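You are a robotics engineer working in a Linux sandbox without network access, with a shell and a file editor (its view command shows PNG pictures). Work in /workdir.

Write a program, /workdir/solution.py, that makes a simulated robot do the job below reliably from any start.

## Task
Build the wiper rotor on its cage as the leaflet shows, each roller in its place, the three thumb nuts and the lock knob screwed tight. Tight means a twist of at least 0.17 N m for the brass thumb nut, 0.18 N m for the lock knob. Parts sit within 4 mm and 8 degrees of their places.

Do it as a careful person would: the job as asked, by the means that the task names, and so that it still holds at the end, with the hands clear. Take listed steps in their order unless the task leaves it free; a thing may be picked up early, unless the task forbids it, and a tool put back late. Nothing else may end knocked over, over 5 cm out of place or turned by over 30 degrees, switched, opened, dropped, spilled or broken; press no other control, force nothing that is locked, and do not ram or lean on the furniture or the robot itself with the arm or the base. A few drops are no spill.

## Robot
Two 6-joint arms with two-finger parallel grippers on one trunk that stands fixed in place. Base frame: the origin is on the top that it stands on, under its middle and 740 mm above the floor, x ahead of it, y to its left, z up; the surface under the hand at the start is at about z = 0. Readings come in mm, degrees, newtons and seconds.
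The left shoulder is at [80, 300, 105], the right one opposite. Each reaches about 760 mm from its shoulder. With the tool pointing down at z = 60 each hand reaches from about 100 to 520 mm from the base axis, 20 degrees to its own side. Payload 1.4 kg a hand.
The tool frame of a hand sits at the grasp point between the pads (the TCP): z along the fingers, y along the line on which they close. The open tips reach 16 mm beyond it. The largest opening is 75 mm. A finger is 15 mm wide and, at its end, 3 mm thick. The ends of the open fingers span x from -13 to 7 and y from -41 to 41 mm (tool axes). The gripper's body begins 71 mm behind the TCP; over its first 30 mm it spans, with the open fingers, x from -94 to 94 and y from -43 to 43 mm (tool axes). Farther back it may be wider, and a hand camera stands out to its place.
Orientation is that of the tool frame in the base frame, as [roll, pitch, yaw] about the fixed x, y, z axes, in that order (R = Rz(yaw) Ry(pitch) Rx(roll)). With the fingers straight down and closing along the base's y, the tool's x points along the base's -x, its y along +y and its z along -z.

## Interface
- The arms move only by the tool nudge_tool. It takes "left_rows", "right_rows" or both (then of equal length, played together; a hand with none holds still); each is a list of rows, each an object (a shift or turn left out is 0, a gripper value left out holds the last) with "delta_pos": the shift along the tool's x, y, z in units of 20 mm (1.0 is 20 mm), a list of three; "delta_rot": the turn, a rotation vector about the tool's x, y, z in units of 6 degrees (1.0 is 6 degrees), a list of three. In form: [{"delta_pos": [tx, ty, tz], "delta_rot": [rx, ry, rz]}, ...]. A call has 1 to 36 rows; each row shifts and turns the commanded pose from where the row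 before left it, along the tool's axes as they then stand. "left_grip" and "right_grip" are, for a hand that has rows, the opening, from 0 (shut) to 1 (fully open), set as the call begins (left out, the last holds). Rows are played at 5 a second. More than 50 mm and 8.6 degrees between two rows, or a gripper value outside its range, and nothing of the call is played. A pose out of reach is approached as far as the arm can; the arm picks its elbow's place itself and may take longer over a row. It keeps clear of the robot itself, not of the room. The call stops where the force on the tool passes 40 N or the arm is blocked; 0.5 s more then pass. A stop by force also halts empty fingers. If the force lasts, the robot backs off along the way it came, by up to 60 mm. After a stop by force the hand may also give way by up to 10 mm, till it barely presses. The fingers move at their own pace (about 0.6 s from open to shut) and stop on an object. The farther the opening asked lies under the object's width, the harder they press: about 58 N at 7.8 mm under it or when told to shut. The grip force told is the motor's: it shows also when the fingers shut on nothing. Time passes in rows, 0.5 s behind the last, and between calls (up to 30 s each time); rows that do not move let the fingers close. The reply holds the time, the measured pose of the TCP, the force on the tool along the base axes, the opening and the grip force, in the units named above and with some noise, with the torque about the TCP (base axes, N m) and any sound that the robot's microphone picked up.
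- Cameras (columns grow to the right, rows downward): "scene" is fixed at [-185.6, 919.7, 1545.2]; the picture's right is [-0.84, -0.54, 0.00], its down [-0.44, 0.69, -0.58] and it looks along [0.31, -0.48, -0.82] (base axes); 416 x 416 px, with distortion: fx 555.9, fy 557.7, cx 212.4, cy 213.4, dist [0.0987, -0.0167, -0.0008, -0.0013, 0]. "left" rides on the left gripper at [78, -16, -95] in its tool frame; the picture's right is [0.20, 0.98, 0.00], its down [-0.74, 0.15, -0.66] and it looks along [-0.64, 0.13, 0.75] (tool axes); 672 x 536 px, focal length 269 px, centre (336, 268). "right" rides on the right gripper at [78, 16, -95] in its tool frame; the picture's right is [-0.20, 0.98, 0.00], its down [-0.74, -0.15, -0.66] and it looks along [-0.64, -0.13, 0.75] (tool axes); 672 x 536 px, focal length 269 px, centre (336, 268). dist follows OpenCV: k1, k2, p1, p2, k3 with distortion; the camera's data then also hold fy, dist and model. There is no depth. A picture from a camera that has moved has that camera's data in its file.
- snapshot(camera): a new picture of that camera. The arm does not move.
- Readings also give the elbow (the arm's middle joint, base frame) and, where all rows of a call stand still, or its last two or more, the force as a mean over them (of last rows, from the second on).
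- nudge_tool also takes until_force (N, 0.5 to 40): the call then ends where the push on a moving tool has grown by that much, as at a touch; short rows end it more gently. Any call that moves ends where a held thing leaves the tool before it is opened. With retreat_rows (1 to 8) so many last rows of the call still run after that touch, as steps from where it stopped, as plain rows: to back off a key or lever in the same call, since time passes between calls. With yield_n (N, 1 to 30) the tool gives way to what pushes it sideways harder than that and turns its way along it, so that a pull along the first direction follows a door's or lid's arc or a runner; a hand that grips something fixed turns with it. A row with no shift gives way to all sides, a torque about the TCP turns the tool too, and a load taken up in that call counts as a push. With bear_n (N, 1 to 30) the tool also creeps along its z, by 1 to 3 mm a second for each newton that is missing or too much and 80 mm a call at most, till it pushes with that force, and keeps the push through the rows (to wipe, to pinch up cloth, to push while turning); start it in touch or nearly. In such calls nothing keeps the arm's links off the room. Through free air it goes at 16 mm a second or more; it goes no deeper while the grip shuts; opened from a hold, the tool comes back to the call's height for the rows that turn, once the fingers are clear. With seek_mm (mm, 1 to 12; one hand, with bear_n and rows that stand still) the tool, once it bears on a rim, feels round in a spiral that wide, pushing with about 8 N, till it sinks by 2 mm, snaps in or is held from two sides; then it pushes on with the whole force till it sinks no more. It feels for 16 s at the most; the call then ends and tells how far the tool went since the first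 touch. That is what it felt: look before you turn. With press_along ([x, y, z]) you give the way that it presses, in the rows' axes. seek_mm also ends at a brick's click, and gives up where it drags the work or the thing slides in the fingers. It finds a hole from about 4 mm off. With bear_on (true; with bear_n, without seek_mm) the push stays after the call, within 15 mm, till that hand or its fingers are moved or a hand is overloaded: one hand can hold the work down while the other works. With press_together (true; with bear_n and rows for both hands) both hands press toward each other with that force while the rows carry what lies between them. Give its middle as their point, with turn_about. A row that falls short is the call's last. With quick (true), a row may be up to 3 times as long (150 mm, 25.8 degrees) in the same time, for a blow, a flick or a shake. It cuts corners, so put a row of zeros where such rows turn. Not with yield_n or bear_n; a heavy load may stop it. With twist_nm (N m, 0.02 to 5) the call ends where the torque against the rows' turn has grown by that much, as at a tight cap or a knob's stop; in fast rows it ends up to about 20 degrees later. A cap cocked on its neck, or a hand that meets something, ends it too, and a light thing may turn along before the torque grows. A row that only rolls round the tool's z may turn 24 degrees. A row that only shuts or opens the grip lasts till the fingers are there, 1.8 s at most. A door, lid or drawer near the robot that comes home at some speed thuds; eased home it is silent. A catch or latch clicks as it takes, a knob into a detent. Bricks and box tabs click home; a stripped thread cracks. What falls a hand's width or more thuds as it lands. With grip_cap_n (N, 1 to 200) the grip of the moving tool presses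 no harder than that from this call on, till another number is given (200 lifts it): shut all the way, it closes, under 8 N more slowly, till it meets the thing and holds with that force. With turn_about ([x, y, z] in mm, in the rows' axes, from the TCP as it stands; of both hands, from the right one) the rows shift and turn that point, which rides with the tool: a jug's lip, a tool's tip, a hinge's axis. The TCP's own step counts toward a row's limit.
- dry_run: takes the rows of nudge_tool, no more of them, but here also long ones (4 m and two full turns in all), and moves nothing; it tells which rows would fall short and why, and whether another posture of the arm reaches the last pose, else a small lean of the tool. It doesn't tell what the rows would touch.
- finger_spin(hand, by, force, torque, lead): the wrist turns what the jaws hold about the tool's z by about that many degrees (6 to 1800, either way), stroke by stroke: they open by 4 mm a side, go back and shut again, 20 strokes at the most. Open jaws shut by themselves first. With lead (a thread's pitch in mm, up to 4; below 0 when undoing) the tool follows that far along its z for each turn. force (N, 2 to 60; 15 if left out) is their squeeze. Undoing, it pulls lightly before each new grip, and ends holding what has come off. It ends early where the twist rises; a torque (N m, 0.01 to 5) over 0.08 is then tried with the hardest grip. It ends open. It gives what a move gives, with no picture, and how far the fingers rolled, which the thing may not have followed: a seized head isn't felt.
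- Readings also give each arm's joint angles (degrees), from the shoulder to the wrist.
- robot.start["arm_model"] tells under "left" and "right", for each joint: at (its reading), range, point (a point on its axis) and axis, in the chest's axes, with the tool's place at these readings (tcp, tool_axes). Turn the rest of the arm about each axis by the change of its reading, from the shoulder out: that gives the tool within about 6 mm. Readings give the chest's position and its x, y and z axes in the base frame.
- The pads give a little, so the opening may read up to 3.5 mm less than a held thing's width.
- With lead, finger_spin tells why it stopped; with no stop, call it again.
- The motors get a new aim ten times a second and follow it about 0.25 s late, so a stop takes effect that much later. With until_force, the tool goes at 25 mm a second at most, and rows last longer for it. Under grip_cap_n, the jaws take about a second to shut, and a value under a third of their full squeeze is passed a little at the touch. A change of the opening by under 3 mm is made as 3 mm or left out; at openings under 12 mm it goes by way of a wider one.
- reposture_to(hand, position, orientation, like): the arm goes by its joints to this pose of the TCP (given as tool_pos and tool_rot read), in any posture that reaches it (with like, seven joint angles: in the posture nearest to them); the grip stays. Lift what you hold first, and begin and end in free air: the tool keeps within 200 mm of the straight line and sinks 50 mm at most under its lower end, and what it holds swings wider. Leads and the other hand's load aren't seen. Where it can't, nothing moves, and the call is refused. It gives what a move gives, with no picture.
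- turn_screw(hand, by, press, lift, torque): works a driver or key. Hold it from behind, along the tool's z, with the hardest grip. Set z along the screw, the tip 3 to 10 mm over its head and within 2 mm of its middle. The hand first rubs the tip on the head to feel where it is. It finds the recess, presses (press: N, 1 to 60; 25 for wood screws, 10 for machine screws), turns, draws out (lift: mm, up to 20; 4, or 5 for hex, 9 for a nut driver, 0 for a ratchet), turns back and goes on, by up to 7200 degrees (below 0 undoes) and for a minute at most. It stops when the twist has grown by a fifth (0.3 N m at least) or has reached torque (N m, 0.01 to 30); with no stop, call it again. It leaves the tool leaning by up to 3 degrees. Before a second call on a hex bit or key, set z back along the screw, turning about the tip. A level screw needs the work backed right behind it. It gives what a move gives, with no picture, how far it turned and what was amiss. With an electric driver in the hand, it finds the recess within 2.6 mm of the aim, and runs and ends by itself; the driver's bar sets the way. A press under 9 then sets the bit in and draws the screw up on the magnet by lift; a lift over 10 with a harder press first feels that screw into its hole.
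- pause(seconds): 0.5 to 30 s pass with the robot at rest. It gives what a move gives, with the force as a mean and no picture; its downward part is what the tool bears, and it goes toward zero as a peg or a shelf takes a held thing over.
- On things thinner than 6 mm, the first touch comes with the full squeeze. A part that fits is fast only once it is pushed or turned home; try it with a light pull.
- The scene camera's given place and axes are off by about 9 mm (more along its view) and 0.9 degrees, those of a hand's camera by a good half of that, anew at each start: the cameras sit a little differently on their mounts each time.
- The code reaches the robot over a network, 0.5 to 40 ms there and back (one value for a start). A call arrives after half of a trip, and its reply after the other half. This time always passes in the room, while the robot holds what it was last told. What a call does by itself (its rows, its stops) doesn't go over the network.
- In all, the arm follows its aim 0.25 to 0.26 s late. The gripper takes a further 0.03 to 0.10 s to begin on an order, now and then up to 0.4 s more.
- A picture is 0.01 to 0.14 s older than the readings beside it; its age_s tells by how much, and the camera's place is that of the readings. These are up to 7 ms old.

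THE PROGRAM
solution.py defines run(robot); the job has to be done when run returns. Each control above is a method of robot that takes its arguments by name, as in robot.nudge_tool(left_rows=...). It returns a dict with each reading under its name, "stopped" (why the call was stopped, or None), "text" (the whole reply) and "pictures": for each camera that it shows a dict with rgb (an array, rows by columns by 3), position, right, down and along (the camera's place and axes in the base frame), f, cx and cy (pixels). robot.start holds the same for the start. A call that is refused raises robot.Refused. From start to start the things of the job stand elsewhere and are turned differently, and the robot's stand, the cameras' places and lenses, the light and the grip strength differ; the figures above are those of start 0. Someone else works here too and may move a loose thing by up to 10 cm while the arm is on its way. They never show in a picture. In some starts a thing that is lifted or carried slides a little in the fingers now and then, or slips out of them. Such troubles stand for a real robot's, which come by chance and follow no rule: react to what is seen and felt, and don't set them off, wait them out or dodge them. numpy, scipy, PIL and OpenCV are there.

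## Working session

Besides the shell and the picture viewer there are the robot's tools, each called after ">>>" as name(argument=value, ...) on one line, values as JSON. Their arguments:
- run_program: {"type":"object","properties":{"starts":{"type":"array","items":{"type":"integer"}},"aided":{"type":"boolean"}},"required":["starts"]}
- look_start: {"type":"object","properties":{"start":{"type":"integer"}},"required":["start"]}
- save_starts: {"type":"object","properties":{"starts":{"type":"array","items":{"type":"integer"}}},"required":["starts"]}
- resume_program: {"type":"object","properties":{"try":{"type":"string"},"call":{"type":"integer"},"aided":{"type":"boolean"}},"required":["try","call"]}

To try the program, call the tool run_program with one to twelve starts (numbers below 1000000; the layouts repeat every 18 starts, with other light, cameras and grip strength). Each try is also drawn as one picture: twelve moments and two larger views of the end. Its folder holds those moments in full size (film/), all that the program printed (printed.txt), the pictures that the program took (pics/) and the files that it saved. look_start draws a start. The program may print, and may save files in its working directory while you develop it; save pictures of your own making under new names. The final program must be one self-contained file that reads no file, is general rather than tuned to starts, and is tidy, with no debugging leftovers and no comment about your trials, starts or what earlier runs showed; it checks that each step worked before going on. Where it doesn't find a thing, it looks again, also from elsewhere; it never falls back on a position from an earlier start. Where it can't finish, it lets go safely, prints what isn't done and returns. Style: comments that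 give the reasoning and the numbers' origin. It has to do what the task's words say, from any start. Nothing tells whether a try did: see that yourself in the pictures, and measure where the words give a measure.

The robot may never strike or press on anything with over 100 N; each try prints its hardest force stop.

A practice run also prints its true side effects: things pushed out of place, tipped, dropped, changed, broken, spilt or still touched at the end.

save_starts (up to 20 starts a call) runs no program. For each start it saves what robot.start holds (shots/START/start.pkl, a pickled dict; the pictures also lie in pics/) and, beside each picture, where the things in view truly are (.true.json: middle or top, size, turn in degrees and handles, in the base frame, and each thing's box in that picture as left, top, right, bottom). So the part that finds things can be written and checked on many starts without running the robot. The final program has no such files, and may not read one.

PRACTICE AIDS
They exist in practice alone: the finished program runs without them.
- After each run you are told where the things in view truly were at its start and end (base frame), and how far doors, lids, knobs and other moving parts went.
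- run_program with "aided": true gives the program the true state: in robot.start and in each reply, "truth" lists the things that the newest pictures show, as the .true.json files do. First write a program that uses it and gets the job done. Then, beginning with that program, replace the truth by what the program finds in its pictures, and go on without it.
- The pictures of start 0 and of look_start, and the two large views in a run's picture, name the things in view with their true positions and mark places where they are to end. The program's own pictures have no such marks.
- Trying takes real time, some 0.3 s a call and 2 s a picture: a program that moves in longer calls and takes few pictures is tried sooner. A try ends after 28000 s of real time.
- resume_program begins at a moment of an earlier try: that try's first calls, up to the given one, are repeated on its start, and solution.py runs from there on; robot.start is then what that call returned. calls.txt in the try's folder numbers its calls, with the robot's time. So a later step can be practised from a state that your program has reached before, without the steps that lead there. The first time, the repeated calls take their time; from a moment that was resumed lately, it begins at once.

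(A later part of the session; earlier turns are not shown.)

>>> run_program(starts=[62,63,64,65,66,67,68,69], aided=false)

```text
start 62: the program ran to its end; ended at 2007 s after 744 calls; force stops 0; side effects: none; picture: runs/029_start62/film.png
truly, at the start (base frame, mm): long roller middle [34.0, 87.0, 21.0], turned 115.0 degrees; short roller middle [234.0, 15.0, 11.0], turned -121.0 degrees; medium roller middle [9.0, 200.0, 16.0], turned -111.0 degrees; short roller middle [325.0, -66.0, 11.0], turned 3.0 degrees; long roller middle [367.0, 138.0, 21.0], turned 88.0 degrees; medium roller middle [174.0, 274.0, 16.0], turned 8.0 degrees; guide ring middle [355.0, -160.0, 16.0], turned -70.0 degrees; medium roller middle [184.0, -94.0, 16.0], turned -101.0 degrees; long roller middle [164.0, 65.0, 21.0], turned 149.0 degrees; short roller middle [290.0, 182.0, 11.0], turned -175.0 degrees; medium roller middle [555.0, -19.0, 16.0], turned 20.0 degrees; short roller middle [140.0, 146.0, 11.0], turned 139.0 degrees; long roller middle [386.0, 192.0, 21.0], turned -72.0 degrees; drive spider middle [94.0, -93.0, 37.0], turned -97.0 degrees; spreader disc middle [372.0, -297.0, 7.0], turned 177.0 degrees; hex coupling middle [215.0, 193.0, 10.0], turned 80.0 degrees
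truly, at the end (base frame, mm): long roller middle [365.0, 29.0, 133.0], turned 146.0 degrees; medium roller middle [305.0, 65.0, 138.0], turned -97.0 degrees; long roller middle [305.0, 64.0, 39.0], turned 78.0 degrees; medium roller middle [305.0, 64.0, 106.0], turned 54.0 degrees; guide ring middle [325.0, 30.0, 86.0], turned -90.0 degrees; short roller middle [365.0, 30.0, 101.0], turned 169.0 degrees; medium roller middle [365.0, 30.0, 66.0], turned 31.0 degrees; short roller middle [305.0, -5.0, 143.0], turned 110.0 degrees; long roller middle [305.0, -5.0, 111.0], turned -118.0 degrees; drive spider middle [334.0, 30.0, 193.0], turned -90.0 degrees; spreader disc middle [325.0, 30.0, 191.0], turned -128.0 degrees; hex coupling middle [325.0, 30.0, 207.0], turned 83.0 degrees; brass thumb nut middle [365.0, 30.0, 169.0], turned -41.0 degrees; brass thumb nut middle [305.0, 65.0, 169.0], turned -120.0 degrees; brass thumb nut middle [305.0, -5.0, 169.0], turned 1.0 degrees; lock knob middle [325.0, 30.0, 225.0], turned 176.0 degrees
----------------------------------------------------------------------------------------------------------------------------------------------------------------------------------------------------------------------------------------------------------------------------------------------------------------------------------------------------------------------------------------------------------------------------------------------------------------------------------------------------------------------------------------------------------------------------------------------------------------------------------------------------------------------------------------------------------------------------------------------------------------------------------------------------------------------------------------------------------------------------------------------------------------------------------------------------------------------------------------------------------------------------------------------------------------------------------------------------------------------------------------------------------------------------------------------------------------------------------------------------------------------------------------------------------------------------------------------------------------------------------------------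-------------------------------------------------------------------------------------------------------------------------------------------------------------------------------------------------------------------------------------------------------------------------------------------------------------------------------------------------------------------------------------------------------------------------------------------------------------------------------------------------------------------------------------------------------------------------------------------------------------------------------------------------------------------------------------------------------------------------------------------------------------------------------------------------------------------------------------------------------------------------------
124:Trouble with the short roller in layer 2 of the red rod: the right arm was stopped: stopped in row 7 (right hand): the held thing 
614:SOUND thud
614:Trouble with the spreader disc on the shaft: the right arm was stopped: stopped in row 10 (right hand): the held thing left the to
t 2007 wall 2749 cpu 289

start 63: the program ran to its end; ended at 1973 s after 756 calls; force stops 0; side effects: none; picture: runs/029_start63/film.png
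truly, at the start (base frame, mm): long roller middle [247.0, 284.0, 21.0], turned -178.0 degrees; short roller middle [236.0, -32.0, 11.0], turned 29.0 degrees; medium roller middle [74.0, 114.0, 16.0], turned -54.0 degrees; short roller middle [229.0, 351.0, 11.0], turned -129.0 degrees; long roller middle [165.0, 69.0, 21.0], turned -80.0 degrees; medium roller middle [324.0, -171.0, 16.0], turned 171.0 degrees; guide ring middle [536.0, -204.0, 4.0], turned -71.0 degrees; medium roller middle [94.0, 3.0, 16.0], turned 122.0 degrees; long roller middle [461.0, 222.0, 21.0], turned 87.0 degrees; medium roller middle [359.0, 215.0, 16.0], turned -119.0 degrees; short roller middle [460.0, 125.0, 11.0], turned -113.0 degrees; drive spider middle [392.0, -489.0, 37.0], turned -178.0 degrees; spreader disc middle [289.0, -316.0, 7.0], turned 11.0 degrees; hex coupling middle [275.0, -194.0, 10.0], turned 79.0 degrees; brass thumb nut middle [248.0, -244.0, 7.0], turned 115.0 degrees; brass thumb nut middle [401.0, 60.0, 7.0], turned 125.0 degrees
truly, at the end (base frame, mm): long roller middle [415.0, -71.0, 133.0], turned 109.0 degrees; short roller middle [355.0, -105.0, 29.0], turned 11.0 degrees; medium roller middle [355.0, -36.0, 106.0], turned -115.0 degrees; short roller middle [355.0, -105.0, 143.0], turned 127.0 degrees; long roller middle [355.0, -105.0, 61.0], turned -124.0 degrees; medium roller middle [415.0, -70.0, 34.0], turned 111.0 degrees; guide ring middle [374.0, -70.0, 86.0], turned -90.0 degrees; medium roller middle [415.0, -70.0, 66.0], turned 61.0 degrees; long roller middle [355.0, -105.0, 111.0], turned 57.0 degrees; short roller middle [355.0, -35.0, 71.0], turned -44.0 degrees; medium roller middle [355.0, -36.0, 138.0], turned -153.0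 degrees; short roller middle [415.0, -70.0, 101.0], turned -128.0 degrees; long roller middle [355.0, -36.0, 39.0], turned 56.0 degrees; drive spider middle [384.0, -70.0, 192.0], turned -90.0 degrees; spreader disc middle [375.0, -70.0, 191.0], turned 39.0 degrees; hex coupling middle [375.0, -70.0, 207.0], turned 83.0 degrees
-----------------------------------------------------------------------------------------------------------------------------------------------------------------------------------------------------------------------------------------------------------------------------------------------------------------------------------------------------------------------------------------------------------------------------------------------------------------------------------------------------------------------------------------------------------------------------------------------------------------------------------------------------------------------------------------------------------------------------------------------------------------------------------------------------------------------------------------------------------------------------------------------------------------------------------------------------------------------------------------------------------------------------------------------------------------------------------------------------------------------------------------------------------------------------------------------------------------------------------------------------------------------------------------------------------------------------------------------------------------------------------------------------------------------------------------------------------------------------------------------------------------------------------------------------------------------------------------------------------------------------------------------------------------------------------------------------------------------------------------------------------------------------------------------------------------------------------------------------------------------------------------------------------------------------------------------------------------------------------------------------------------------------------------------------------------------------------------------------------------------------------------------------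---------------------------------------------------------------------------------------------------------------------------------------------------------------------------------
101:Trouble with the short roller in layer 1 of the yellow rod: it is no longer where it was
132:Trouble with the short roller in layer 2 of the red rod: the right arm was stopped: stopped in row 6 (right hand): the held thing 
t 1973 wall 2774 cpu 264

start 64: the program ran to its end; ended at 1998 s after 728 calls; force stops 0; side effects: none; picture: runs/029_start64/film.png
truly, at the start (base frame, mm): long roller middle [428.0, 90.0, 21.0], turned -12.0 degrees; medium roller middle [448.0, 144.0, 16.0], turned 63.0 degrees; short roller middle [391.0, 178.0, 11.0], turned -167.0 degrees; long roller middle [350.0, 125.0, 21.0], turned 59.0 degrees; medium roller middle [469.0, -61.0, 16.0], turned 49.0 degrees; guide ring middle [479.0, -312.0, 10.0], turned -58.0 degrees; medium roller middle [376.0, 285.0, 16.0], turned 165.0 degrees; long roller middle [267.0, 131.0, 21.0], turned 5.0 degrees; short roller middle [110.0, 106.0, 11.0], turned 124.0 degrees; medium roller middle [68.0, -38.0, 16.0], turned 27.0 degrees; short roller middle [335.0, 53.0, 11.0], turned 38.0 degrees; long roller middle [157.0, 147.0, 21.0], turned -130.0 degrees; drive spider middle [513.0, -488.0, 37.0], turned 53.0 degrees; spreader disc middle [377.0, -456.0, 7.0], turned -80.0 degrees; hex coupling middle [240.0, -117.0, 10.0], turned 154.0 degrees; brass thumb nut middle [175.0, -183.0, 7.0], turned 84.0 degrees
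truly, at the end (base frame, mm): long roller middle [355.0, -85.0, 39.0], turned -36.0 degrees; short roller middle [355.0, -154.0, 143.0], turned -164.0 degrees; medium roller middle [416.0, -120.0, 66.0], turned 47.0 degrees; short roller middle [415.0, -120.0, 101.0], turned 162.0 degrees; long roller middle [415.0, -120.0, 133.0], turned 29.0 degrees; guide ring middle [374.0, -120.0, 86.0], turned -90.0 degrees; medium roller middle [355.0, -86.0, 106.0], turned 104.0 degrees; long roller middle [355.0, -154.0, 111.0], turned -25.0 degrees; short roller middle [355.0, -85.0, 71.0], turned 56.0 degrees; medium roller middle [355.0, -86.0, 138.0], turned 146.0 degrees; short roller middle [356.0, -154.0, 29.0], turned 29.0 degrees; long roller middle [355.0, -154.0, 61.0], turned -173.0 degrees; drive spider middle [370.0, -128.0, 193.0], turned 150.0 degrees; spreader disc middle [375.0, -119.0, 191.0], turned -23.0 degrees; hex coupling middle [375.0, -120.0, 207.0], turned 145.0 degrees; brass thumb nut middle [355.0, -155.0, 169.0], turned 112.0 degrees
------------------------------------------------------------------------------------------------------------------------------------------------------------------------------------------------------------------------------------------------------------------------------------------------------------------------------------------------------------------------------------------------------------------------------------------------------------------------------------------------------------------------------------------------------------------------------------------------------------------------------------------------------------------------------------------------------------------------------------------------------------------------------------------------------------------------------------------------------------------------------------------------------------------------------------------------------------------------------------------------------------------------------------------------------------------------------------------------------------------------------------------------------------------------------------------------------------------------------------------------------------------------------------------------------------------------------------------------------------------------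------------------------------------------------------------------------------------------------------------------------------------------------------------------------------------------------------------------------------------
248:Trouble with the medium roller in layer 4 of the red rod: the right arm would come too near the robot's body
249:Trouble with the medium roller in layer 4 of the red rod: the right arm would come too near the robot's body
250:Trouble with the medium roller in layer 4 of the red rod: the right arm would come too near the robot's body
251:Trouble with the medium roller in layer 4 of the red rod: the right arm would come too near the robot's body
252:Trouble with the medium roller in layer 4 of the red rod: the right arm would come too near the robot's body
253:Trouble with the medium roller in layer 4 of the red rod: the right arm would come too near the robot's body
254:Trouble with the medium roller in layer 4 of the red rod: the right arm would come too near the robot's body
319:Trouble with the drive spider on the rods: the right arm was stopped: stopped in row 6 (right hand): the held thing left the tool;
t 1998 wall 2730 cpu 291

start 65: the program ran to its end; ended at 1890 s after 689 calls; force stops 0; side effects: none; picture: runs/029_start65/film.png
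truly, at the start (base frame, mm): long roller middle [352.0, -43.0, 21.0], turned 132.0 degrees; short roller middle [277.0, -282.0, 11.0], turned -10.0 degrees; medium roller middle [374.0, 48.0, 16.0], turned -150.0 degrees; short roller middle [98.0, -42.0, 11.0], turned 99.0 degrees; long roller middle [396.0, 268.0, 21.0], turned -140.0 degrees; medium roller middle [374.0, 134.0, 16.0], turned -127.0 degrees; guide ring middle [418.0, -344.0, 16.0], turned -71.0 degrees; medium roller middle [226.0, 246.0, 16.0], turned -128.0 degrees; long roller middle [191.0, -149.0, 21.0], turned -100.0 degrees; short roller middle [254.0, -119.0, 11.0], turned 81.0 degrees; medium roller middle [63.0, -108.0, 16.0], turned -86.0 degrees; short roller middle [330.0, 174.0, 11.0], turned 39.0 degrees; long roller middle [300.0, 91.0, 21.0], turned 70.0 degrees; drive spider middle [267.0, -597.0, 37.0], turned -32.0 degrees; spreader disc middle [412.0, -532.0, 7.0], turned 45.0 degrees; hex coupling middle [278.0, -398.0, 10.0], turned -154.0 degrees
truly, at the end (base frame, mm): long roller middle [355.0, -135.0, 39.0], turned 149.0 degrees; short roller middle [356.0, -135.0, 71.0], turned 19.0 degrees; medium roller middle [415.0, -170.0, 34.0], turned -168.0 degrees; short roller middle [415.0, -170.0, 101.0], turned 54.0 degrees; long roller middle [415.0, -169.0, 133.0], turned -172.0 degrees; medium roller middle [415.0, -170.0, 66.0], turned -142.0 degrees; guide ring middle [375.0, -170.0, 86.0], turned -90.0 degrees; medium roller middle [355.0, -135.0, 138.0], turned -173.0 degrees; long roller middle [355.0, -204.0, 111.0], turned -115.0 degrees; short roller middle [355.0, -204.0, 29.0], turned 69.0 degrees; medium roller middle [355.0, -136.0, 106.0], turned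 -134.0 degrees; short roller middle [355.0, -204.0, 143.0], turned -5.0 degrees; long roller middle [355.0, -205.0, 61.0], turned 29.0 degrees; drive spider middle [370.0, -161.0, 193.0], turned 30.0 degrees; spreader disc middle [375.0, -169.0, 191.0], turned 102.0 degrees; hex coupling middle [375.0, -169.0, 207.0], turned -158.0 degrees
-----------------------------------------------------------------------------------------------------------------------------------------------------------------------------------------------------------------------------------------------------------------------------------------------------------------------------------------------------------------------------------------------------------------------------------------------------------------------------------------------------------------------------------------------------------------------------------------------------------------------------------------------------------------------------------------------------------------------------------------------------------------------------------------------------------------------------------------------------------------------------------------------------------------------------------------------------------------------------------------------------------------------------------------------------------------------------------------------------------------------------------------------------------------------------------------------------------------------------------------------------------------------------------------------------------------------------------------------------------------------------------------------------------------------------------------------------------------------------------------------------------------------------------------------------------------------------------------------------------------------------------------------------------------------------------------------------------------------------------------------------------------------------------------------------------------------------------------------------------------------------------------------------------------------------------------------------------------------------------------------------------------------------------------------------------------------------------------------------------------------------------------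---------------------------------------------------------------------------------------------------------------------------------------------------------------------------------------------------------------------------------
596:Trouble with the lock knob on the shaft: the right arm would come too near the robot's body
597:Trouble with the lock knob on the shaft: the right arm would come too near the robot's body
t 1890 wall 2700 cpu 285

start 66: the program ran to its end; ended at 2022 s after 723 calls; force stops 0; side effects: none; picture: runs/029_start66/film.png
truly, at the start (base frame, mm): long roller middle [298.0, 27.0, 21.0], turned -81.0 degrees; short roller middle [231.0, 289.0, 11.0], turned 9.0 degrees; short roller middle [209.0, 39.0, 11.0], turned -22.0 degrees; long roller middle [366.0, 59.0, 21.0], turned 159.0 degrees; medium roller middle [369.0, 171.0, 16.0], turned -7.0 degrees; guide ring middle [418.0, -328.0, 11.0], turned -73.0 degrees; medium roller middle [185.0, -119.0, 16.0], turned 64.0 degrees; long roller middle [302.0, 209.0, 21.0], turned 6.0 degrees; short roller middle [171.0, -47.0, 11.0], turned -137.0 degrees; medium roller middle [249.0, 141.0, 16.0], turned -64.0 degrees; short roller middle [325.0, 155.0, 11.0], turned 85.0 degrees; drive spider middle [225.0, -209.0, 37.0], turned -3.0 degrees; spreader disc middle [-6.0, -211.0, 7.0], turned 120.0 degrees; hex coupling middle [418.0, -184.0, 10.0], turned -173.0 degrees; brass thumb nut middle [486.0, -83.0, 7.0], turned 76.0 degrees; brass thumb nut middle [278.0, -483.0, 7.0], turned -159.0 degrees
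truly, at the end (base frame, mm): long roller middle [305.0, -155.0, 61.0], turned -112.0 degrees; short roller middle [305.0, -154.0, 143.0], turned -35.0 degrees; medium roller middle [365.0, -120.0, 34.0], turned 96.0 degrees; long roller middle [305.0, -155.0, 111.0], turned 143.0 degrees; medium roller middle [305.0, -85.0, 138.0], turned -22.0 degrees; guide ring middle [325.0, -120.0, 86.0], turned -90.0 degrees; long roller middle [365.0, -120.0, 133.0], turned -31.0 degrees; medium roller middle [305.0, -86.0, 106.0], turned -93.0 degrees; short roller middle [365.0, -120.0, 101.0], turned 69.0 degrees; drive spider middle [320.0, -111.0, 193.0], turned 30.0 degrees; spreader disc middle [325.0, -119.0, 191.0], turned 67.0 degrees; hex coupling middle [325.0, -119.0, 207.0], turned -155.0 degrees; brass thumb nut middle [305.0, -155.0, 169.0], turned 39.0 degrees; brass thumb nut middle [365.0, -120.0, 169.0], turned -150.0 degrees; brass thumb nut middle [305.0, -85.0, 169.0], turned -14.0 degrees; lock knob middle [325.0, -119.0, 225.0], turned 90.0 degrees
-----------------------------------------------------------------------------------------------------------------------------------------------------------------------------------------------------------------------------------------------------------------------------------------------------------------------------------------------------------------------------------------------------------------------------------------------------------------------------------------------------------------------------------------------------------------------------------------------------------------------------------------------------------------------------------------------------------------------------------------------------------------------------------------------------------------------------------------------------------------------------------------------------------------------------------------------------------------------------------------------------------------------------------------------------------------------------------------------------------------------------------------------------------------------------------------------------------------------------------------------------------------------------------------------------------------------------------------------------------------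------------------------------------------------------------------------------------------------------------------------------------------------------------------------------------------------------------------------------------------------------------------------------------------------------------------------------------------------------------------------------------------------------------------------------------------------------------------------------------------------------------------------------------------------------------------------------------------------------------------------------------------------------------------------------------------------------------------------------------------------------------------------------------------------------------------------------------------------------------------------------------------------------------------------------------------------------------------------------------------------------------------------------------------------------------------------------------------------------
559:Trouble with the spreader disc on the shaft: the left arm would come too near the robot's body
t 2022 wall 2866 cpu 304

start 67: the program ran to its end; ended at 1952 s after 709 calls; force stops 0; side effects: none; picture: runs/029_start67/film.png
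truly, at the start (base frame, mm): long roller middle [417.0, 98.0, 21.0], turned -59.0 degrees; short roller middle [163.0, -194.0, 11.0], turned 92.0 degrees; medium roller middle [272.0, 102.0, 16.0], turned 69.0 degrees; short roller middle [409.0, 248.0, 11.0], turned -108.0 degrees; long roller middle [532.0, -103.0, 21.0], turned 83.0 degrees; medium roller middle [244.0, -31.0, 16.0], turned 95.0 degrees; guide ring middle [477.0, -361.0, 11.0], turned -86.0 degrees; medium roller middle [351.0, -10.0, 16.0], turned -79.0 degrees; long roller middle [475.0, -40.0, 21.0], turned 169.0 degrees; short roller middle [413.0, -37.0, 11.0], turned -70.0 degrees; medium roller middle [535.0, -219.0, 16.0], turned -88.0 degrees; short roller middle [426.0, 51.0, 11.0], turned 142.0 degrees; long roller middle [487.0, -100.0, 21.0], turned 66.0 degrees; drive spider middle [589.0, -493.0, 37.0], turned -113.0 degrees; spreader disc middle [166.0, -332.0, 7.0], turned -162.0 degrees; hex coupling middle [244.0, -400.0, 10.0], turned 13.0 degrees
truly, at the end (base frame, mm): long roller middle [355.0, -205.0, 61.0], turned -94.0 degrees; short roller middle [415.0, -170.0, 101.0], turned 30.0 degrees; medium roller middle [416.0, -170.0, 34.0], turned 34.0 degrees; short roller middle [355.0, -204.0, 143.0], turned -172.0 degrees; long roller middle [414.0, -170.0, 133.0], turned 99.0 degrees; medium roller middle [354.0, -136.0, 106.0], turned 63.0 degrees; guide ring middle [375.0, -169.0, 86.0], turned -90.0 degrees; medium roller middle [415.0, -170.0, 66.0], turned -90.0 degrees; long roller middle [355.0, -205.0, 111.0], turned 154.0 degrees; short roller middle [355.0, -205.0, 29.0], turned -83.0 degrees; medium roller middle [355.0, -135.0, 138.0], turned -87.0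 degrees; short roller middle [355.0, -135.0, 71.0], turned 96.0 degrees; long roller middle [355.0, -135.0, 39.0], turned 122.0 degrees; drive spider middle [385.0, -169.0, 193.0], turned -90.0 degrees; spreader disc middle [375.0, -169.0, 191.0], turned 170.0 degrees; hex coupling middle [375.0, -169.0, 207.0], turned 82.0 degrees
-------------------------------------------------------------------------------------------------------------------------------------------------------------------------------------------------------------------------------------------------------------------------------------------------------------------------------------------------------------------------------------------------------------------------------------------------------------------------------------------------------------------------------------------------------------------------------------------------------------------------------------------------------------------------------------------------------------------------------------------------------------------------------------------------------------------------------------------------------------------------------------------------------------------------------------------------------------------------------------------------------------------------------------------------------------------------------------------------------------------------------------------------------------------------------------------------------------------------------------------------------------------------------------------------------------------------------------------------------------------------------------------------------------------------------------------------------------------------------------------------------------------------------------------------------------------------------------------------------------------------------------------------------------------------------------------------------------------------------------------------------------------------------------------------------------------------------------------------------------------------------------------------------------------------------------------------------------------------------------------------------------------------------------------------------------------------------------------------------------------------------------------------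-----------------------------------------------------------------------------------------------------------------------------------------
491:Trouble with the thumb nut on the yellow rod: the fingers missed it
574:Trouble with the spreader disc on the shaft: the right arm would come too near the robot's body
575:Trouble with the spreader disc on the shaft: the right arm would come too near the robot's body
t 1952 wall 2773 cpu 314

start 68: the program ran to its end; ended at 1960 s after 762 calls; force stops 0; side effects: none; picture: runs/029_start68/film.png
truly, at the start (base frame, mm): long roller middle [354.0, 431.0, 21.0], turned -59.0 degrees; short roller middle [459.0, 73.0, 11.0], turned -147.0 degrees; medium roller middle [477.0, 224.0, 16.0], turned -47.0 degrees; short roller middle [317.0, 268.0, 11.0], turned 117.0 degrees; long roller middle [215.0, 343.0, 21.0], turned -84.0 degrees; medium roller middle [528.0, -92.0, 16.0], turned 28.0 degrees; guide ring middle [405.0, -210.0, 16.0], turned -70.0 degrees; medium roller middle [342.0, 158.0, 16.0], turned -65.0 degrees; long roller middle [213.0, 162.0, 21.0], turned -81.0 degrees; short roller middle [460.0, 300.0, 11.0], turned 27.0 degrees; medium roller middle [399.0, 335.0, 16.0], turned 146.0 degrees; short roller middle [537.0, 43.0, 11.0], turned 90.0 degrees; long roller middle [492.0, -40.0, 21.0], turned -4.0 degrees; drive spider middle [128.0, -23.0, 37.0], turned 131.0 degrees; spreader disc middle [360.0, -350.0, 7.0], turned -23.0 degrees; hex coupling middle [518.0, -304.0, 10.0], turned 44.0 degrees
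truly, at the end (base frame, mm): long roller middle [355.0, -55.0, 111.0], turned -117.0 degrees; short roller middle [355.0, -54.0, 29.0], turned -115.0 degrees; medium roller middle [355.0, 14.0, 106.0], turned -76.0 degrees; short roller middle [355.0, -55.0, 143.0], turned 87.0 degrees; long roller middle [415.0, -21.0, 133.0], turned -173.0 degrees; medium roller middle [415.0, -20.0, 66.0], turned 43.0 degrees; guide ring middle [375.0, -20.0, 86.0], turned -90.0 degrees; long roller middle [355.0, -54.0, 61.0], turned -125.0 degrees; short roller middle [415.0, -21.0, 101.0], turned -19.0 degrees; medium roller middle [355.0, 14.0, 138.0], turned 102.0 degrees; drive spider middle [370.0, -29.0, 192.0], turned 150.0 degrees; spreader disc middle [375.0, -20.0, 191.0], turned 33.0 degrees; hex coupling middle [375.0, -20.0, 207.0], turned 80.0 degrees; brass thumb nut middle [415.0, -20.0, 169.0], turned -135.0 degrees; brass thumb nut middle [355.0, 15.0, 169.0], turned 8.0 degrees; brass thumb nut middle [355.0, -55.0, 169.0], turned 155.0 degrees
-----------------------------------------------------------------------------------------------------------------------------------------------------------------------------------------------------------------------------------------------------------------------------------------------------------------------------------------------------------------------------------------------------------------------------------------------------------------------------------------------------------------------------------------------------------------------------------------------------------------------------------------------------------------------------------------------------------------------------------------------------------------------------------------------------------------------------------------------------------------------------------------------------------------------------------------------------------------------------------------------------------------------------------------------------------------------------------------------------------------------------------------------------------------------------------------------------------------------------------------------------------------------------------------------------------------------------------------------------------------------------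-------------------------------------------------------------------------------------------------------------------------------------------------------------------------------------------------------------------------------------------------------------------------------------------------------------------------------------------------------------------------------------------------------------------------------------------------------------------------------------------------------------------------------------------------------------------------------------------------------------------------------------------------------------------------------------------------------------------------------------------------------------------------------------------------------------------------------------------------------------------------------------------------------------------------------------------------------------------------------------------
454:Trouble with the thumb nut on the red rod: the left arm would come too near the robot's body
455:Trouble with the thumb nut on the red rod: the left arm would come too near the robot's body
t 1960 wall 2752 cpu 225

start 69: the program ran to its end; ended at 1807 s after 695 calls; force stops 0; side effects: none; picture: runs/029_start69/film.png
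truly, at the start (base frame, mm): long roller middle [31.0, 447.0, 21.0], turned 146.0 degrees; short roller middle [419.0, 360.0, 11.0], turned 76.0 degrees; medium roller middle [434.0, 484.0, 16.0], turned 127.0 degrees; short roller middle [413.0, 411.0, 11.0], turned -46.0 degrees; long roller middle [484.0, 617.0, 21.0], turned -26.0 degrees; medium roller middle [279.0, 325.0, 16.0], turned 167.0 degrees; guide ring middle [469.0, 54.0, 11.0], turned -72.0 degrees; medium roller middle [329.0, 537.0, 16.0], turned 11.0 degrees; long roller middle [278.0, 274.0, 21.0], turned 57.0 degrees; short roller middle [424.0, 623.0, 11.0], turned -165.0 degrees; medium roller middle [272.0, 624.0, 16.0], turned 45.0 degrees; short roller middle [357.0, 387.0, 11.0], turned 94.0 degrees; long roller middle [289.0, 379.0, 21.0], turned 60.0 degrees; drive spider middle [369.0, -133.0, 37.0], turned 45.0 degrees; spreader disc middle [249.0, 126.0, 7.0], turned 131.0 degrees; hex coupling middle [187.0, 250.0, 10.0], turned 26.0 degrees
truly, at the end (base frame, mm): long roller middle [415.0, 230.0, 133.0], turned -3.0 degrees; medium roller middle [355.0, 264.0, 138.0], turned 82.0 degrees; short roller middle [415.0, 230.0, 101.0], turned -92.0 degrees; long roller middle [355.0, 195.0, 111.0], turned -73.0 degrees; medium roller middle [415.0, 230.0, 34.0], turned 147.0 degrees; guide ring middle [375.0, 230.0, 86.0], turned -90.0 degrees; short roller middle [356.0, 195.0, 143.0], turned 136.0 degrees; medium roller middle [415.0, 230.0, 66.0], turned -44.0 degrees; drive spider middle [369.0, 238.0, 193.0], turned 30.0 degrees; spreader disc middle [374.0, 230.0, 191.0], turned 158.0 degrees; hex coupling middle [374.0, 230.0, 207.0], turned -37.0 degrees; brass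 thumb nut middle [355.0, 195.0, 169.0], turned -4.0 degrees; brass thumb nut middle [415.0, 230.0, 169.0], turned 68.0 degrees; brass thumb nut middle [355.0, 265.0, 169.0], turned 109.0 degrees; lock knob middle [374.0, 230.0, 225.0], turned -88.0 degrees
oke 21 left -129 felt 6 gap 28.4 tz 0.34 None
[694 1802s] seen 0.89 -4.9
-----------------------------------------------------------------------------------------------------------------------------------------------------------------------------------------------------------------------------------------------------------------------------------------------------------------------------------------------------------------------------------------------------------------------------------------------------------------------------------------------------------------------------------------------------------------------------------------------------------------------------------------------------------------------------------------------------------------------------------------------------------------------------------------------------------------------------------------------------------------------------------------------------------------------------------------------------------------------------------------------------------------------------------------------------------------------------------------------------------------------------------------------------------------------------------------------------------------------------------------------------------------------------------------------------------------------------------------------------------------------------------------------------------------------------------------------------------------------------------------------------------------------------------------------------------------------------------------------------------------------------------------------------------------------------------------------------------------------------------------------------------------------------------------------------------------------------------------------------------------------------------------------------------------------------------------------------------------------------------------------------------------------------------------------------------------------------------------------------------------------------------------------------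-------------------------------------------------------------------------------------------------------------------------------------------------------------------------------------------------------------------------------------------------------------------------------------------------------------------------------------------

t 1807 wall 2469 cpu 212
```

```bash
cd /workdir; for s in 62 63 64 65 66 67 68 69; do echo "== $s"; sed '/^-----/,$d' runs/029_start$s/printed.txt | awk '/MARK the (thumb|lock)/{if(n)print n": "o; n=$4" "$5" "$8; o=""} /MARK the (spreader)/{if(n)print n": "o; n=""} /stroke [0-9]/{ if(n && $6<60) o=o" "$11*1"" substr($12,1,0) "|" $12} /seen/{if(n) o=o" S"$4"/"$5} END{print n": "o}' | sed 's/ 0|/ /g'; done; ls runs/029_start62
```

```text
== 62
the thumb the:  S0.92/-0.42 0.06 0.28 0.14 0.25 0.17 0.46 0.19 0.26 S0.91/-6.4
the thumb the:  S0.89/-0.47 -0.0 0.22 0.18 0.48 0.19 0.3 0.36 0.38 0.4 0.35 S0.88/-6.8
the thumb the:  S0.89/-0.49 0.05 0.05 0.09 0.31 0.45 0.43 0.49 0.33 0.52 0.32 S0.92/-6.56
the lock the:  S0.79/1.7 0.12 0.17 0.15 0.22 0.46 0.26 0.42 0.72 0.44 0.63 0.46 S0.91/-4.95
== 63
the thumb the:  S0.9/-0.36 0.08 0.09 0.12 0.32 0.3 0.54 0.49 0.6 0.49 0.26 S0.96/-6.4
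the thumb the:  S0.96/-0.5 0.06 0.11 0.41 0.13 0.2 0.18 0.17 0.2 0.19 0.18 0.17 -0.05 S0.96/-6.7
the thumb the:  S0.89/-0.5 0.04 0.1 0.11 0.3 0.26 0.25 0.38 0.24 0.31 0.36 S0.92/-6.6
the lock the:  S0.83/1.13 0.07 0.32 0.22 0.2 0.25 0.49 0.24 0.37 S0.93/-4.87
== 64
the thumb the:  S0.84/-1.27 0.05 0.06 0.15 0.2 0.06 0.08 0.13 0.14 0.13 0.1 0.17 -0.07 0.13 0.17 0.07 0.19 0.18 -0.08 S0.73/-6.76
the thumb the:  S0.85/-1.05 0.03 0.12 0.27 0.38 0.12 0.13 0.04 0.13 S0.89/-6.81
the thumb the:  S0.85/-0.82 0.05 0.34 0.08 0.18 0.15 0.22 0.24 -0.01 S0.9/-7.05
the lock the:  S0.79/0.46 0.08 0.11 0.33 0.47 0.17 0.24 0.26 0.27 S0.78/-5.73
== 65
the thumb the:  S0.79/-0.68 -0.01 0.05 0.5 0.4 0.29 0.27 0.28 0.35 0.25 S0.82/-6.17
the thumb the:  S0.88/-0.5 0.1 0.13 0.25 0.28 0.25 0.35 0.21 0.2 0.17 0.21 S0.93/-6.58
the thumb the:  S0.94/-0.79 0.01 0.04 0.08 0.22 0.56 0.32 0.24 0.3 0.34 0.32 S0.96/-6.75
the lock the:  S0.88/0.89 0.07 0.1 0.35 0.15 0.26 0.57 0.27 0.83 0.75 S0.81/-5.27
== 66
the thumb the:  S0.91/-0.6 0.01 0.05 0.24 0.27 0.22 0.18 0.28 0.15 0.13 S0.85/-5.83
the thumb the:  S0.87/-0.63 0.02 0.11 0.24 0.26 0.27 0.36 0.3 0.33 0.52 0.54 S0.96/-6.5
the thumb the:  S0.92/-0.89 0.06 0.16 0.08 0.34 0.28 0.3 0.42 0.27 0.5 0.57 S0.92/-6.92
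the lock the:  S0.9/0.6 -0.03 0.1 0.3 0.22 0.16 0.52 0.19 0.24 S0.87/-5.68
== 67
the thumb the:  S0.84/-0.23 0.06 0.03 0.17 0.13 0.36 0.38 0.35 0.48 0.44 0.38 0.35 S0.86/-6.45
the thumb the:  S0.89/-0.43 0.11 0.09 0.34 0.27 0.18 0.13 0.15 0.02 S0.89/-6.38
the thumb the:  S0.93/-0.4 0.07 0.07 0.0 0.19 0.38 0.22 0.18 0.43 0.19 0.18 S0.97/-6.84
the lock the:  S0.91/0.98 0.08 0.13 0.16 0.16 0.21 0.45 0.4 0.26 0.71 0.25 0.45 0.24 S0.92/-5.36
== 68
the thumb the:  S0.83/-0.65 0.07 0.11 0.13 0.19 0.23 0.2 0.22 0.34 0.25 0.21 0.35 0.45 0.22 S0.9/-6.54
the thumb the:  S0.87/-0.62 0.04 0.06 0.16 0.3 0.13 0.14 0.15 0.21 0.13 0.21 0.21 0.13 0.17 -0.13 S0.82/-6.72
the thumb the:  S0.9/-0.6 0.09 0.24 0.18 0.21 0.1 0.19 0.2 0.17 -0.04 0.19 0.08 0.11 0.16 0.16 0.11 0.09 0.12 0.09 -0.13 S0.91/-6.52
the lock the:  S0.89/1.23 0.14 0.11 0.19 0.17 0.24 0.27 0.22 0.26 0.83 0.48 0.43 0.43 S0.86/-4.67
== 69
the thumb the:  S0.54/-0.07 S0.91/-0.24 0.04 0.06 0.32 0.42 0.33 0.35 0.38 0.19 0.36 S0.49/-5.31 S0.95/-6.18
the thumb the:  S0.86/-0.34 0.05 0.1 0.28 0.27 0.31 0.43 0.31 0.33 S0.92/-6.32
the thumb the:  S0.9/-0.31 0.08 0.05 0.08 0.11 -0.05 0.2 0.14 0.21 0.27 0.11 0.29 0.29 0.23 0.22 S0.94/-6.38
the lock the:  S0.94/1.4 0.08 0.11 0.14 0.4 0.26 0.35 0.25 0.33 0.27 0.34 S0.89/-4.9
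calls.txt
film
film.png
log.pkl
pics
printed.txt
solution.py
```

View /workdir/runs/029_start64/film.png

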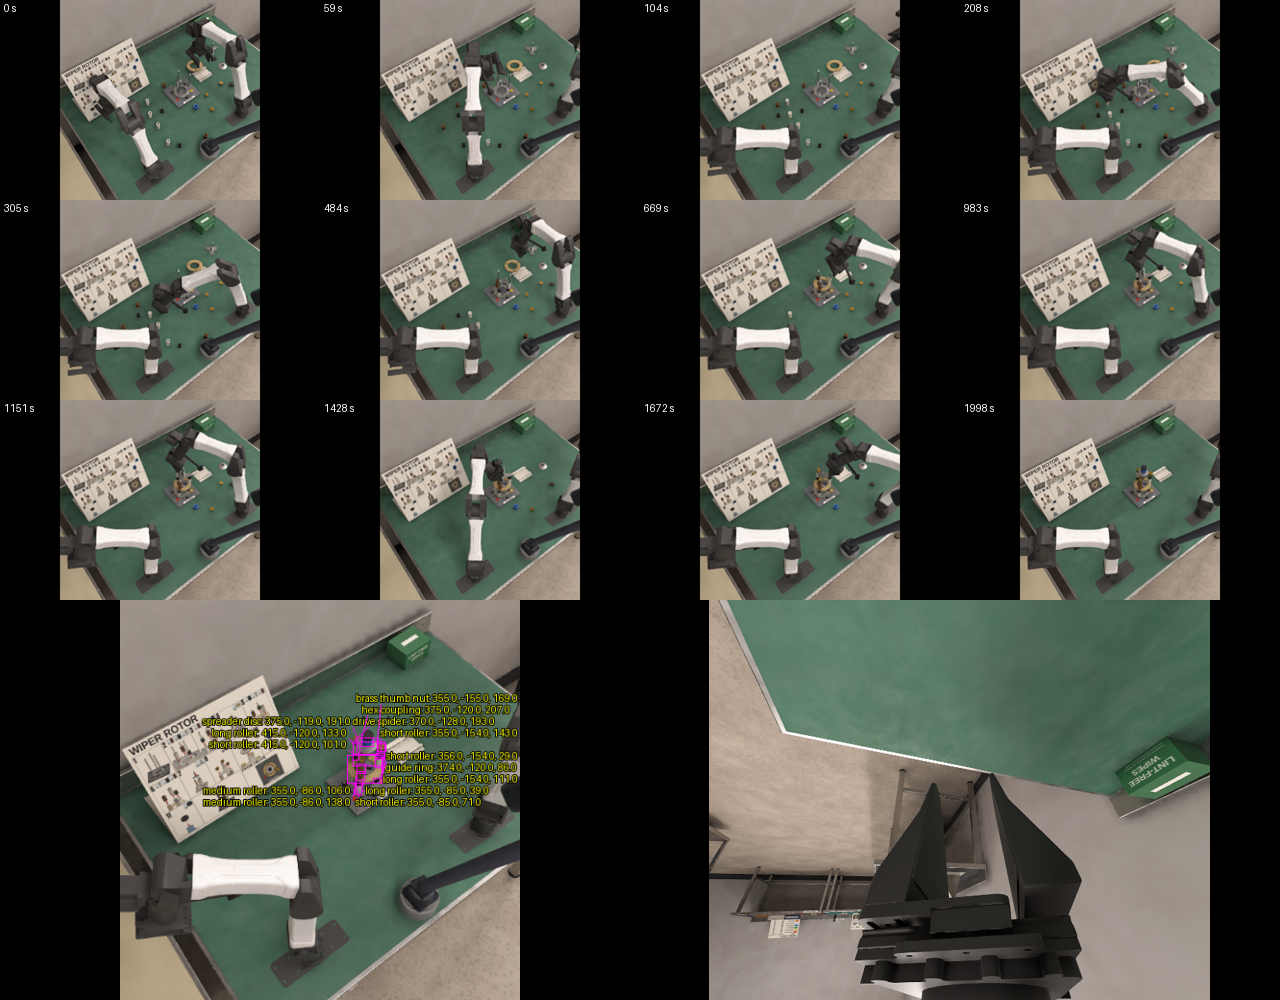

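```bash
cd /workdir; sed '/^-----/,$d' runs/029_start64/printed.txt | awk '/MARK the thumb nut on the green/{p=1} /MARK the thumb nut on the yellow/{p=0} p' | cut -c1-170; sed '/^-----/,$d' runs/029_start68/printed.txt | awk '/MARK the thumb nut on the yellow/{p=1} /MARK the spreader/{p=0} p' | grep -E "stroke|!!" | cut -c1-150; grep -h -E "stroke (left|right)" runs/029_*/printed.txt | cut -d']' -f2 | tr '\n' ';'
```

```text
[348 913s] MARK the thumb nut on the green rod
[348 913s] way right -1.53 24.0 0.0 [ 257.09 -229.75   -0.01] None
[352 923s] pick fit thumb nut 0.93 0.93 [ 1.39  0.45 -0.04  0.    0.    0.  ]
[356 929s] shut 20.4 [-0.88 -0.86 -0.62] [0.05 0.35 0.01] None
[361 944s] gauge 0.85 0.85 [ 0.3  -0.29  1.14  0.12 -1.47  0.  ] [ 0.01 -0.23 -0.42 -0.03  0.05  0.12]
[363 948s] lower -10.5 [ 0.96 -0.64 -6.29 -0.16 -0.8  -0.24] [2.  1.2 4.4]
[364 948s] gauge 0.91 0.91 [-0.2   0.06  0.59  0.26  0.41 -0.  ] [ 0.49 -0.19 -0.63  0.04  0.14 -0.07]
[364 948s] on the stud [ 0.99 -0.83 -1.11  0.14 -0.26 -0.31]
[369 963s] seen 0.84 -1.27
[369 963s] stroke right -32 32 20.0 2140
[437 1164s] stroke 64 left 41 felt 0 gap 20.4 tz 0.05 None
[439 1168s] stroke 24 left 18 felt 0 gap 20.7 tz 0.06 None
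[441 1172s] stroke 23 left -5 felt 0 gap 20.7 tz 0.15 None
[443 1175s] stroke 22 left -27 felt 0 gap 20.2 tz 0.2 None
[445 1178s] stroke 23 left -50 felt 0 gap 20.3 tz 0.06 None
[447 1182s] stroke 23 left -73 felt 0 gap 20.5 tz 0.08 None
[449 1185s] stroke 23 left -95 felt 0 gap 20.6 tz 0.13 None
[451 1189s] stroke 23 left -118 felt 0 gap 20.6 tz 0.14 None
[453 1192s] stroke 22 left -141 felt 0 gap 20.6 tz 0.13 None
[455 1195s] stroke 22 left -163 felt 0 gap 20.6 tz 0.1 None
[457 1198s] stroke 23 left -186 felt 0 gap 20.6 tz 0.17 None
[459 1202s] stroke 10 left 0 felt 1 gap 20.3 tz -0.07 stopped in row 5 (right hand): the torque grew by the amount asked; th
[461 1204s] stroke 23 left -23 felt 1 gap 20.6 tz 0.13 None
[463 1208s] stroke 22 left -45 felt 1 gap 20.6 tz 0.17 None
[465 1211s] stroke 22 left -68 felt 1 gap 20.6 tz 0.07 None
[467 1214s] stroke 23 left -90 felt 1 gap 20.7 tz 0.19 None
[469 1218s] stroke 23 left -113 felt 1 gap 20.7 tz 0.18 None
[471 1221s] stroke 10 left -123 felt 2 gap 20.3 tz -0.08 stopped in row 5 (right hand): the torque grew by the amount asked; th
[476 1236s] seen 0.73 -6.76
[476 1236s] MARK the thumb nut on the red rod
[476 1236s] way right 2.31 30.0 0.0 [ 268.24 -355.46   -0.04] None
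[480 1243s] pick fit thumb nut 0.91 0.91 [ 1.53 -0.49  0.05  0.    0.    0.  ]
[484 1249s] shut 20.7 [-0.73  0.51  0.66] [-0.03 -0.09  0.44] None
[488 1261s] gauge 0.93 0.93 [ 0.36  0.03  1.14  0.8  -0.9  -0.  ] [ 0.42  0.27 -0.7   0.05  0.02  0.05]
[490 1265s] lower -10.5 [ 1.8   1.15 -6.85  0.45 -1.02 -0.08] [0.  0.1 2.9]
[491 1265s] gauge 0.93 0.93 [ 0.15 -0.    0.35  0.7  -0.1   0.02] [-0.08 -0.17 -0.94 -0.02 -0.13  0.05]
[491 1265s] on the stud [ 1.96  1.06 -1.67  1.12 -1.25 -0.02]
[495 1271s] seen 0.85 -1.05
[495 1271s] stroke left -120 12 55.0 2140
[530 1438s] stroke 132 left 35 felt 0 gap 20.8 tz 0.03 None
[532 1442s] stroke 23 left 12 felt 0 gap 20.3 tz 0.12 None
[534 1446s] stroke 22 left 0 felt 1 gap 20.4 tz 0.27 None
[536 1450s] stroke 22 left -22 felt 2 gap 20.3 tz 0.38 None
[538 1453s] stroke 23 left -45 felt 2 gap 20.2 tz 0.12 None
[540 1456s] stroke 22 left -67 felt 2 gap 20.4 tz 0.13 None
[542 1460s] stroke 23 left -90 felt 2 gap 20.5 tz 0.04 None
[544 1463s] stroke 23 left -112 felt 2 gap 20.5 tz 0.13 None
[548 1469s] seen 0.89 -6.81
[569 1397s] stroke right -28 108 42.0 2140
[603 1549s] stroke 83 left 21 felt 0 gap 20.5 tz 0.09 None
[605 1553s] stroke 22 left -1 felt 0 gap 20.8 tz 0.24 None
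[607 1557s] stroke 22 left -24 felt 0 gap 20.3 tz 0.18 None
[609 1560s] stroke 22 left -46 felt 0 gap 20.3 tz 0.21 None
[611 1563s] stroke 22 left -68 felt 0 gap 20.3 tz 0.1 None
[613 1566s] stroke 23 left -91 felt 0 gap 20.3 tz 0.19 None
[615 1570s] stroke 23 left -114 felt 0 gap 20.5 tz 0.2 None
[617 1573s] stroke 23 left -137 felt 0 gap 20.5 tz 0.17 None
[619 1576s] stroke 10 left 0 felt 1 gap 20.3 tz -0.04 stopped in row 4 (right hand): the torque grew by the amount asked; th
[621 1579s] stroke 22 left -22 felt 1 gap 20.5 tz 0.19 None
[623 1582s] stroke 23 left -45 felt 1 gap 20.5 tz 0.08 None
[625 1585s] stroke 22 left -67 felt 1 gap 20.5 tz 0.11 None
[627 1589s] stroke 22 left -90 felt 1 gap 20.5 tz 0.16 None
[629 1592s] stroke 22 left -112 felt 1 gap 20.5 tz 0.16 None
[631 1596s] stroke 22 left -135 felt 1 gap 20.5 tz 0.11 None
[633 1599s] stroke 22 left -157 felt 1 gap 20.8 tz 0.09 None
[635 1603s] stroke 22 left -179 felt 1 gap 20.8 tz 0.12 None
[637 1606s] stroke 22 left -201 felt 1 gap 20.8 tz 0.09 None
[639 1609s] stroke 10 left -211 felt 2 gap 20.3 tz -0.13 stopped in row 5 (right hand): the torque grew by the amount asked; th
 stroke right 68 116 55.0 2140; stroke left -112 24 42.0 2140; stroke right -20 120 42.0 2140; stroke right -12 112 55.0 2215; stroke left -104 -68 55.0 2140; stroke left -116 20 55.0 2140; stroke right -36 100 42.0 2140; stroke right -24 96 55.0 2215; stroke right -32 32 20.0 2140; stroke left -120 12 55.0 2140; stroke right -44 100 42.0 2140; stroke right -32 92 55.0 2215; stroke right -32 40 16.0 2140; stroke left -108 0 55.0 2140; stroke right -52 88 55.0 2140; stroke right -40 84 55.0 2215; stroke right -28 32 20.0 2140; stroke left -120 8 55.0 2140; stroke right -40 100 42.0 2140; stroke right -28 92 55.0 2215; stroke right -28 40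 16.0 2140; stroke left -112 0 55.0 2140; stroke right -52 88 55.0 2140; stroke right -40 84 55.0 2215; stroke left -108 -68 55.0 2140; stroke left -116 24 42.0 2140; stroke right -28 108 42.0 2140; stroke left -108 16 55.0 2215; stroke left -40 40 16.0 2140; stroke left -80 44 42.0 2140; stroke left -44 52 42.0 2140; stroke left -72 48 42.0 2215;
```

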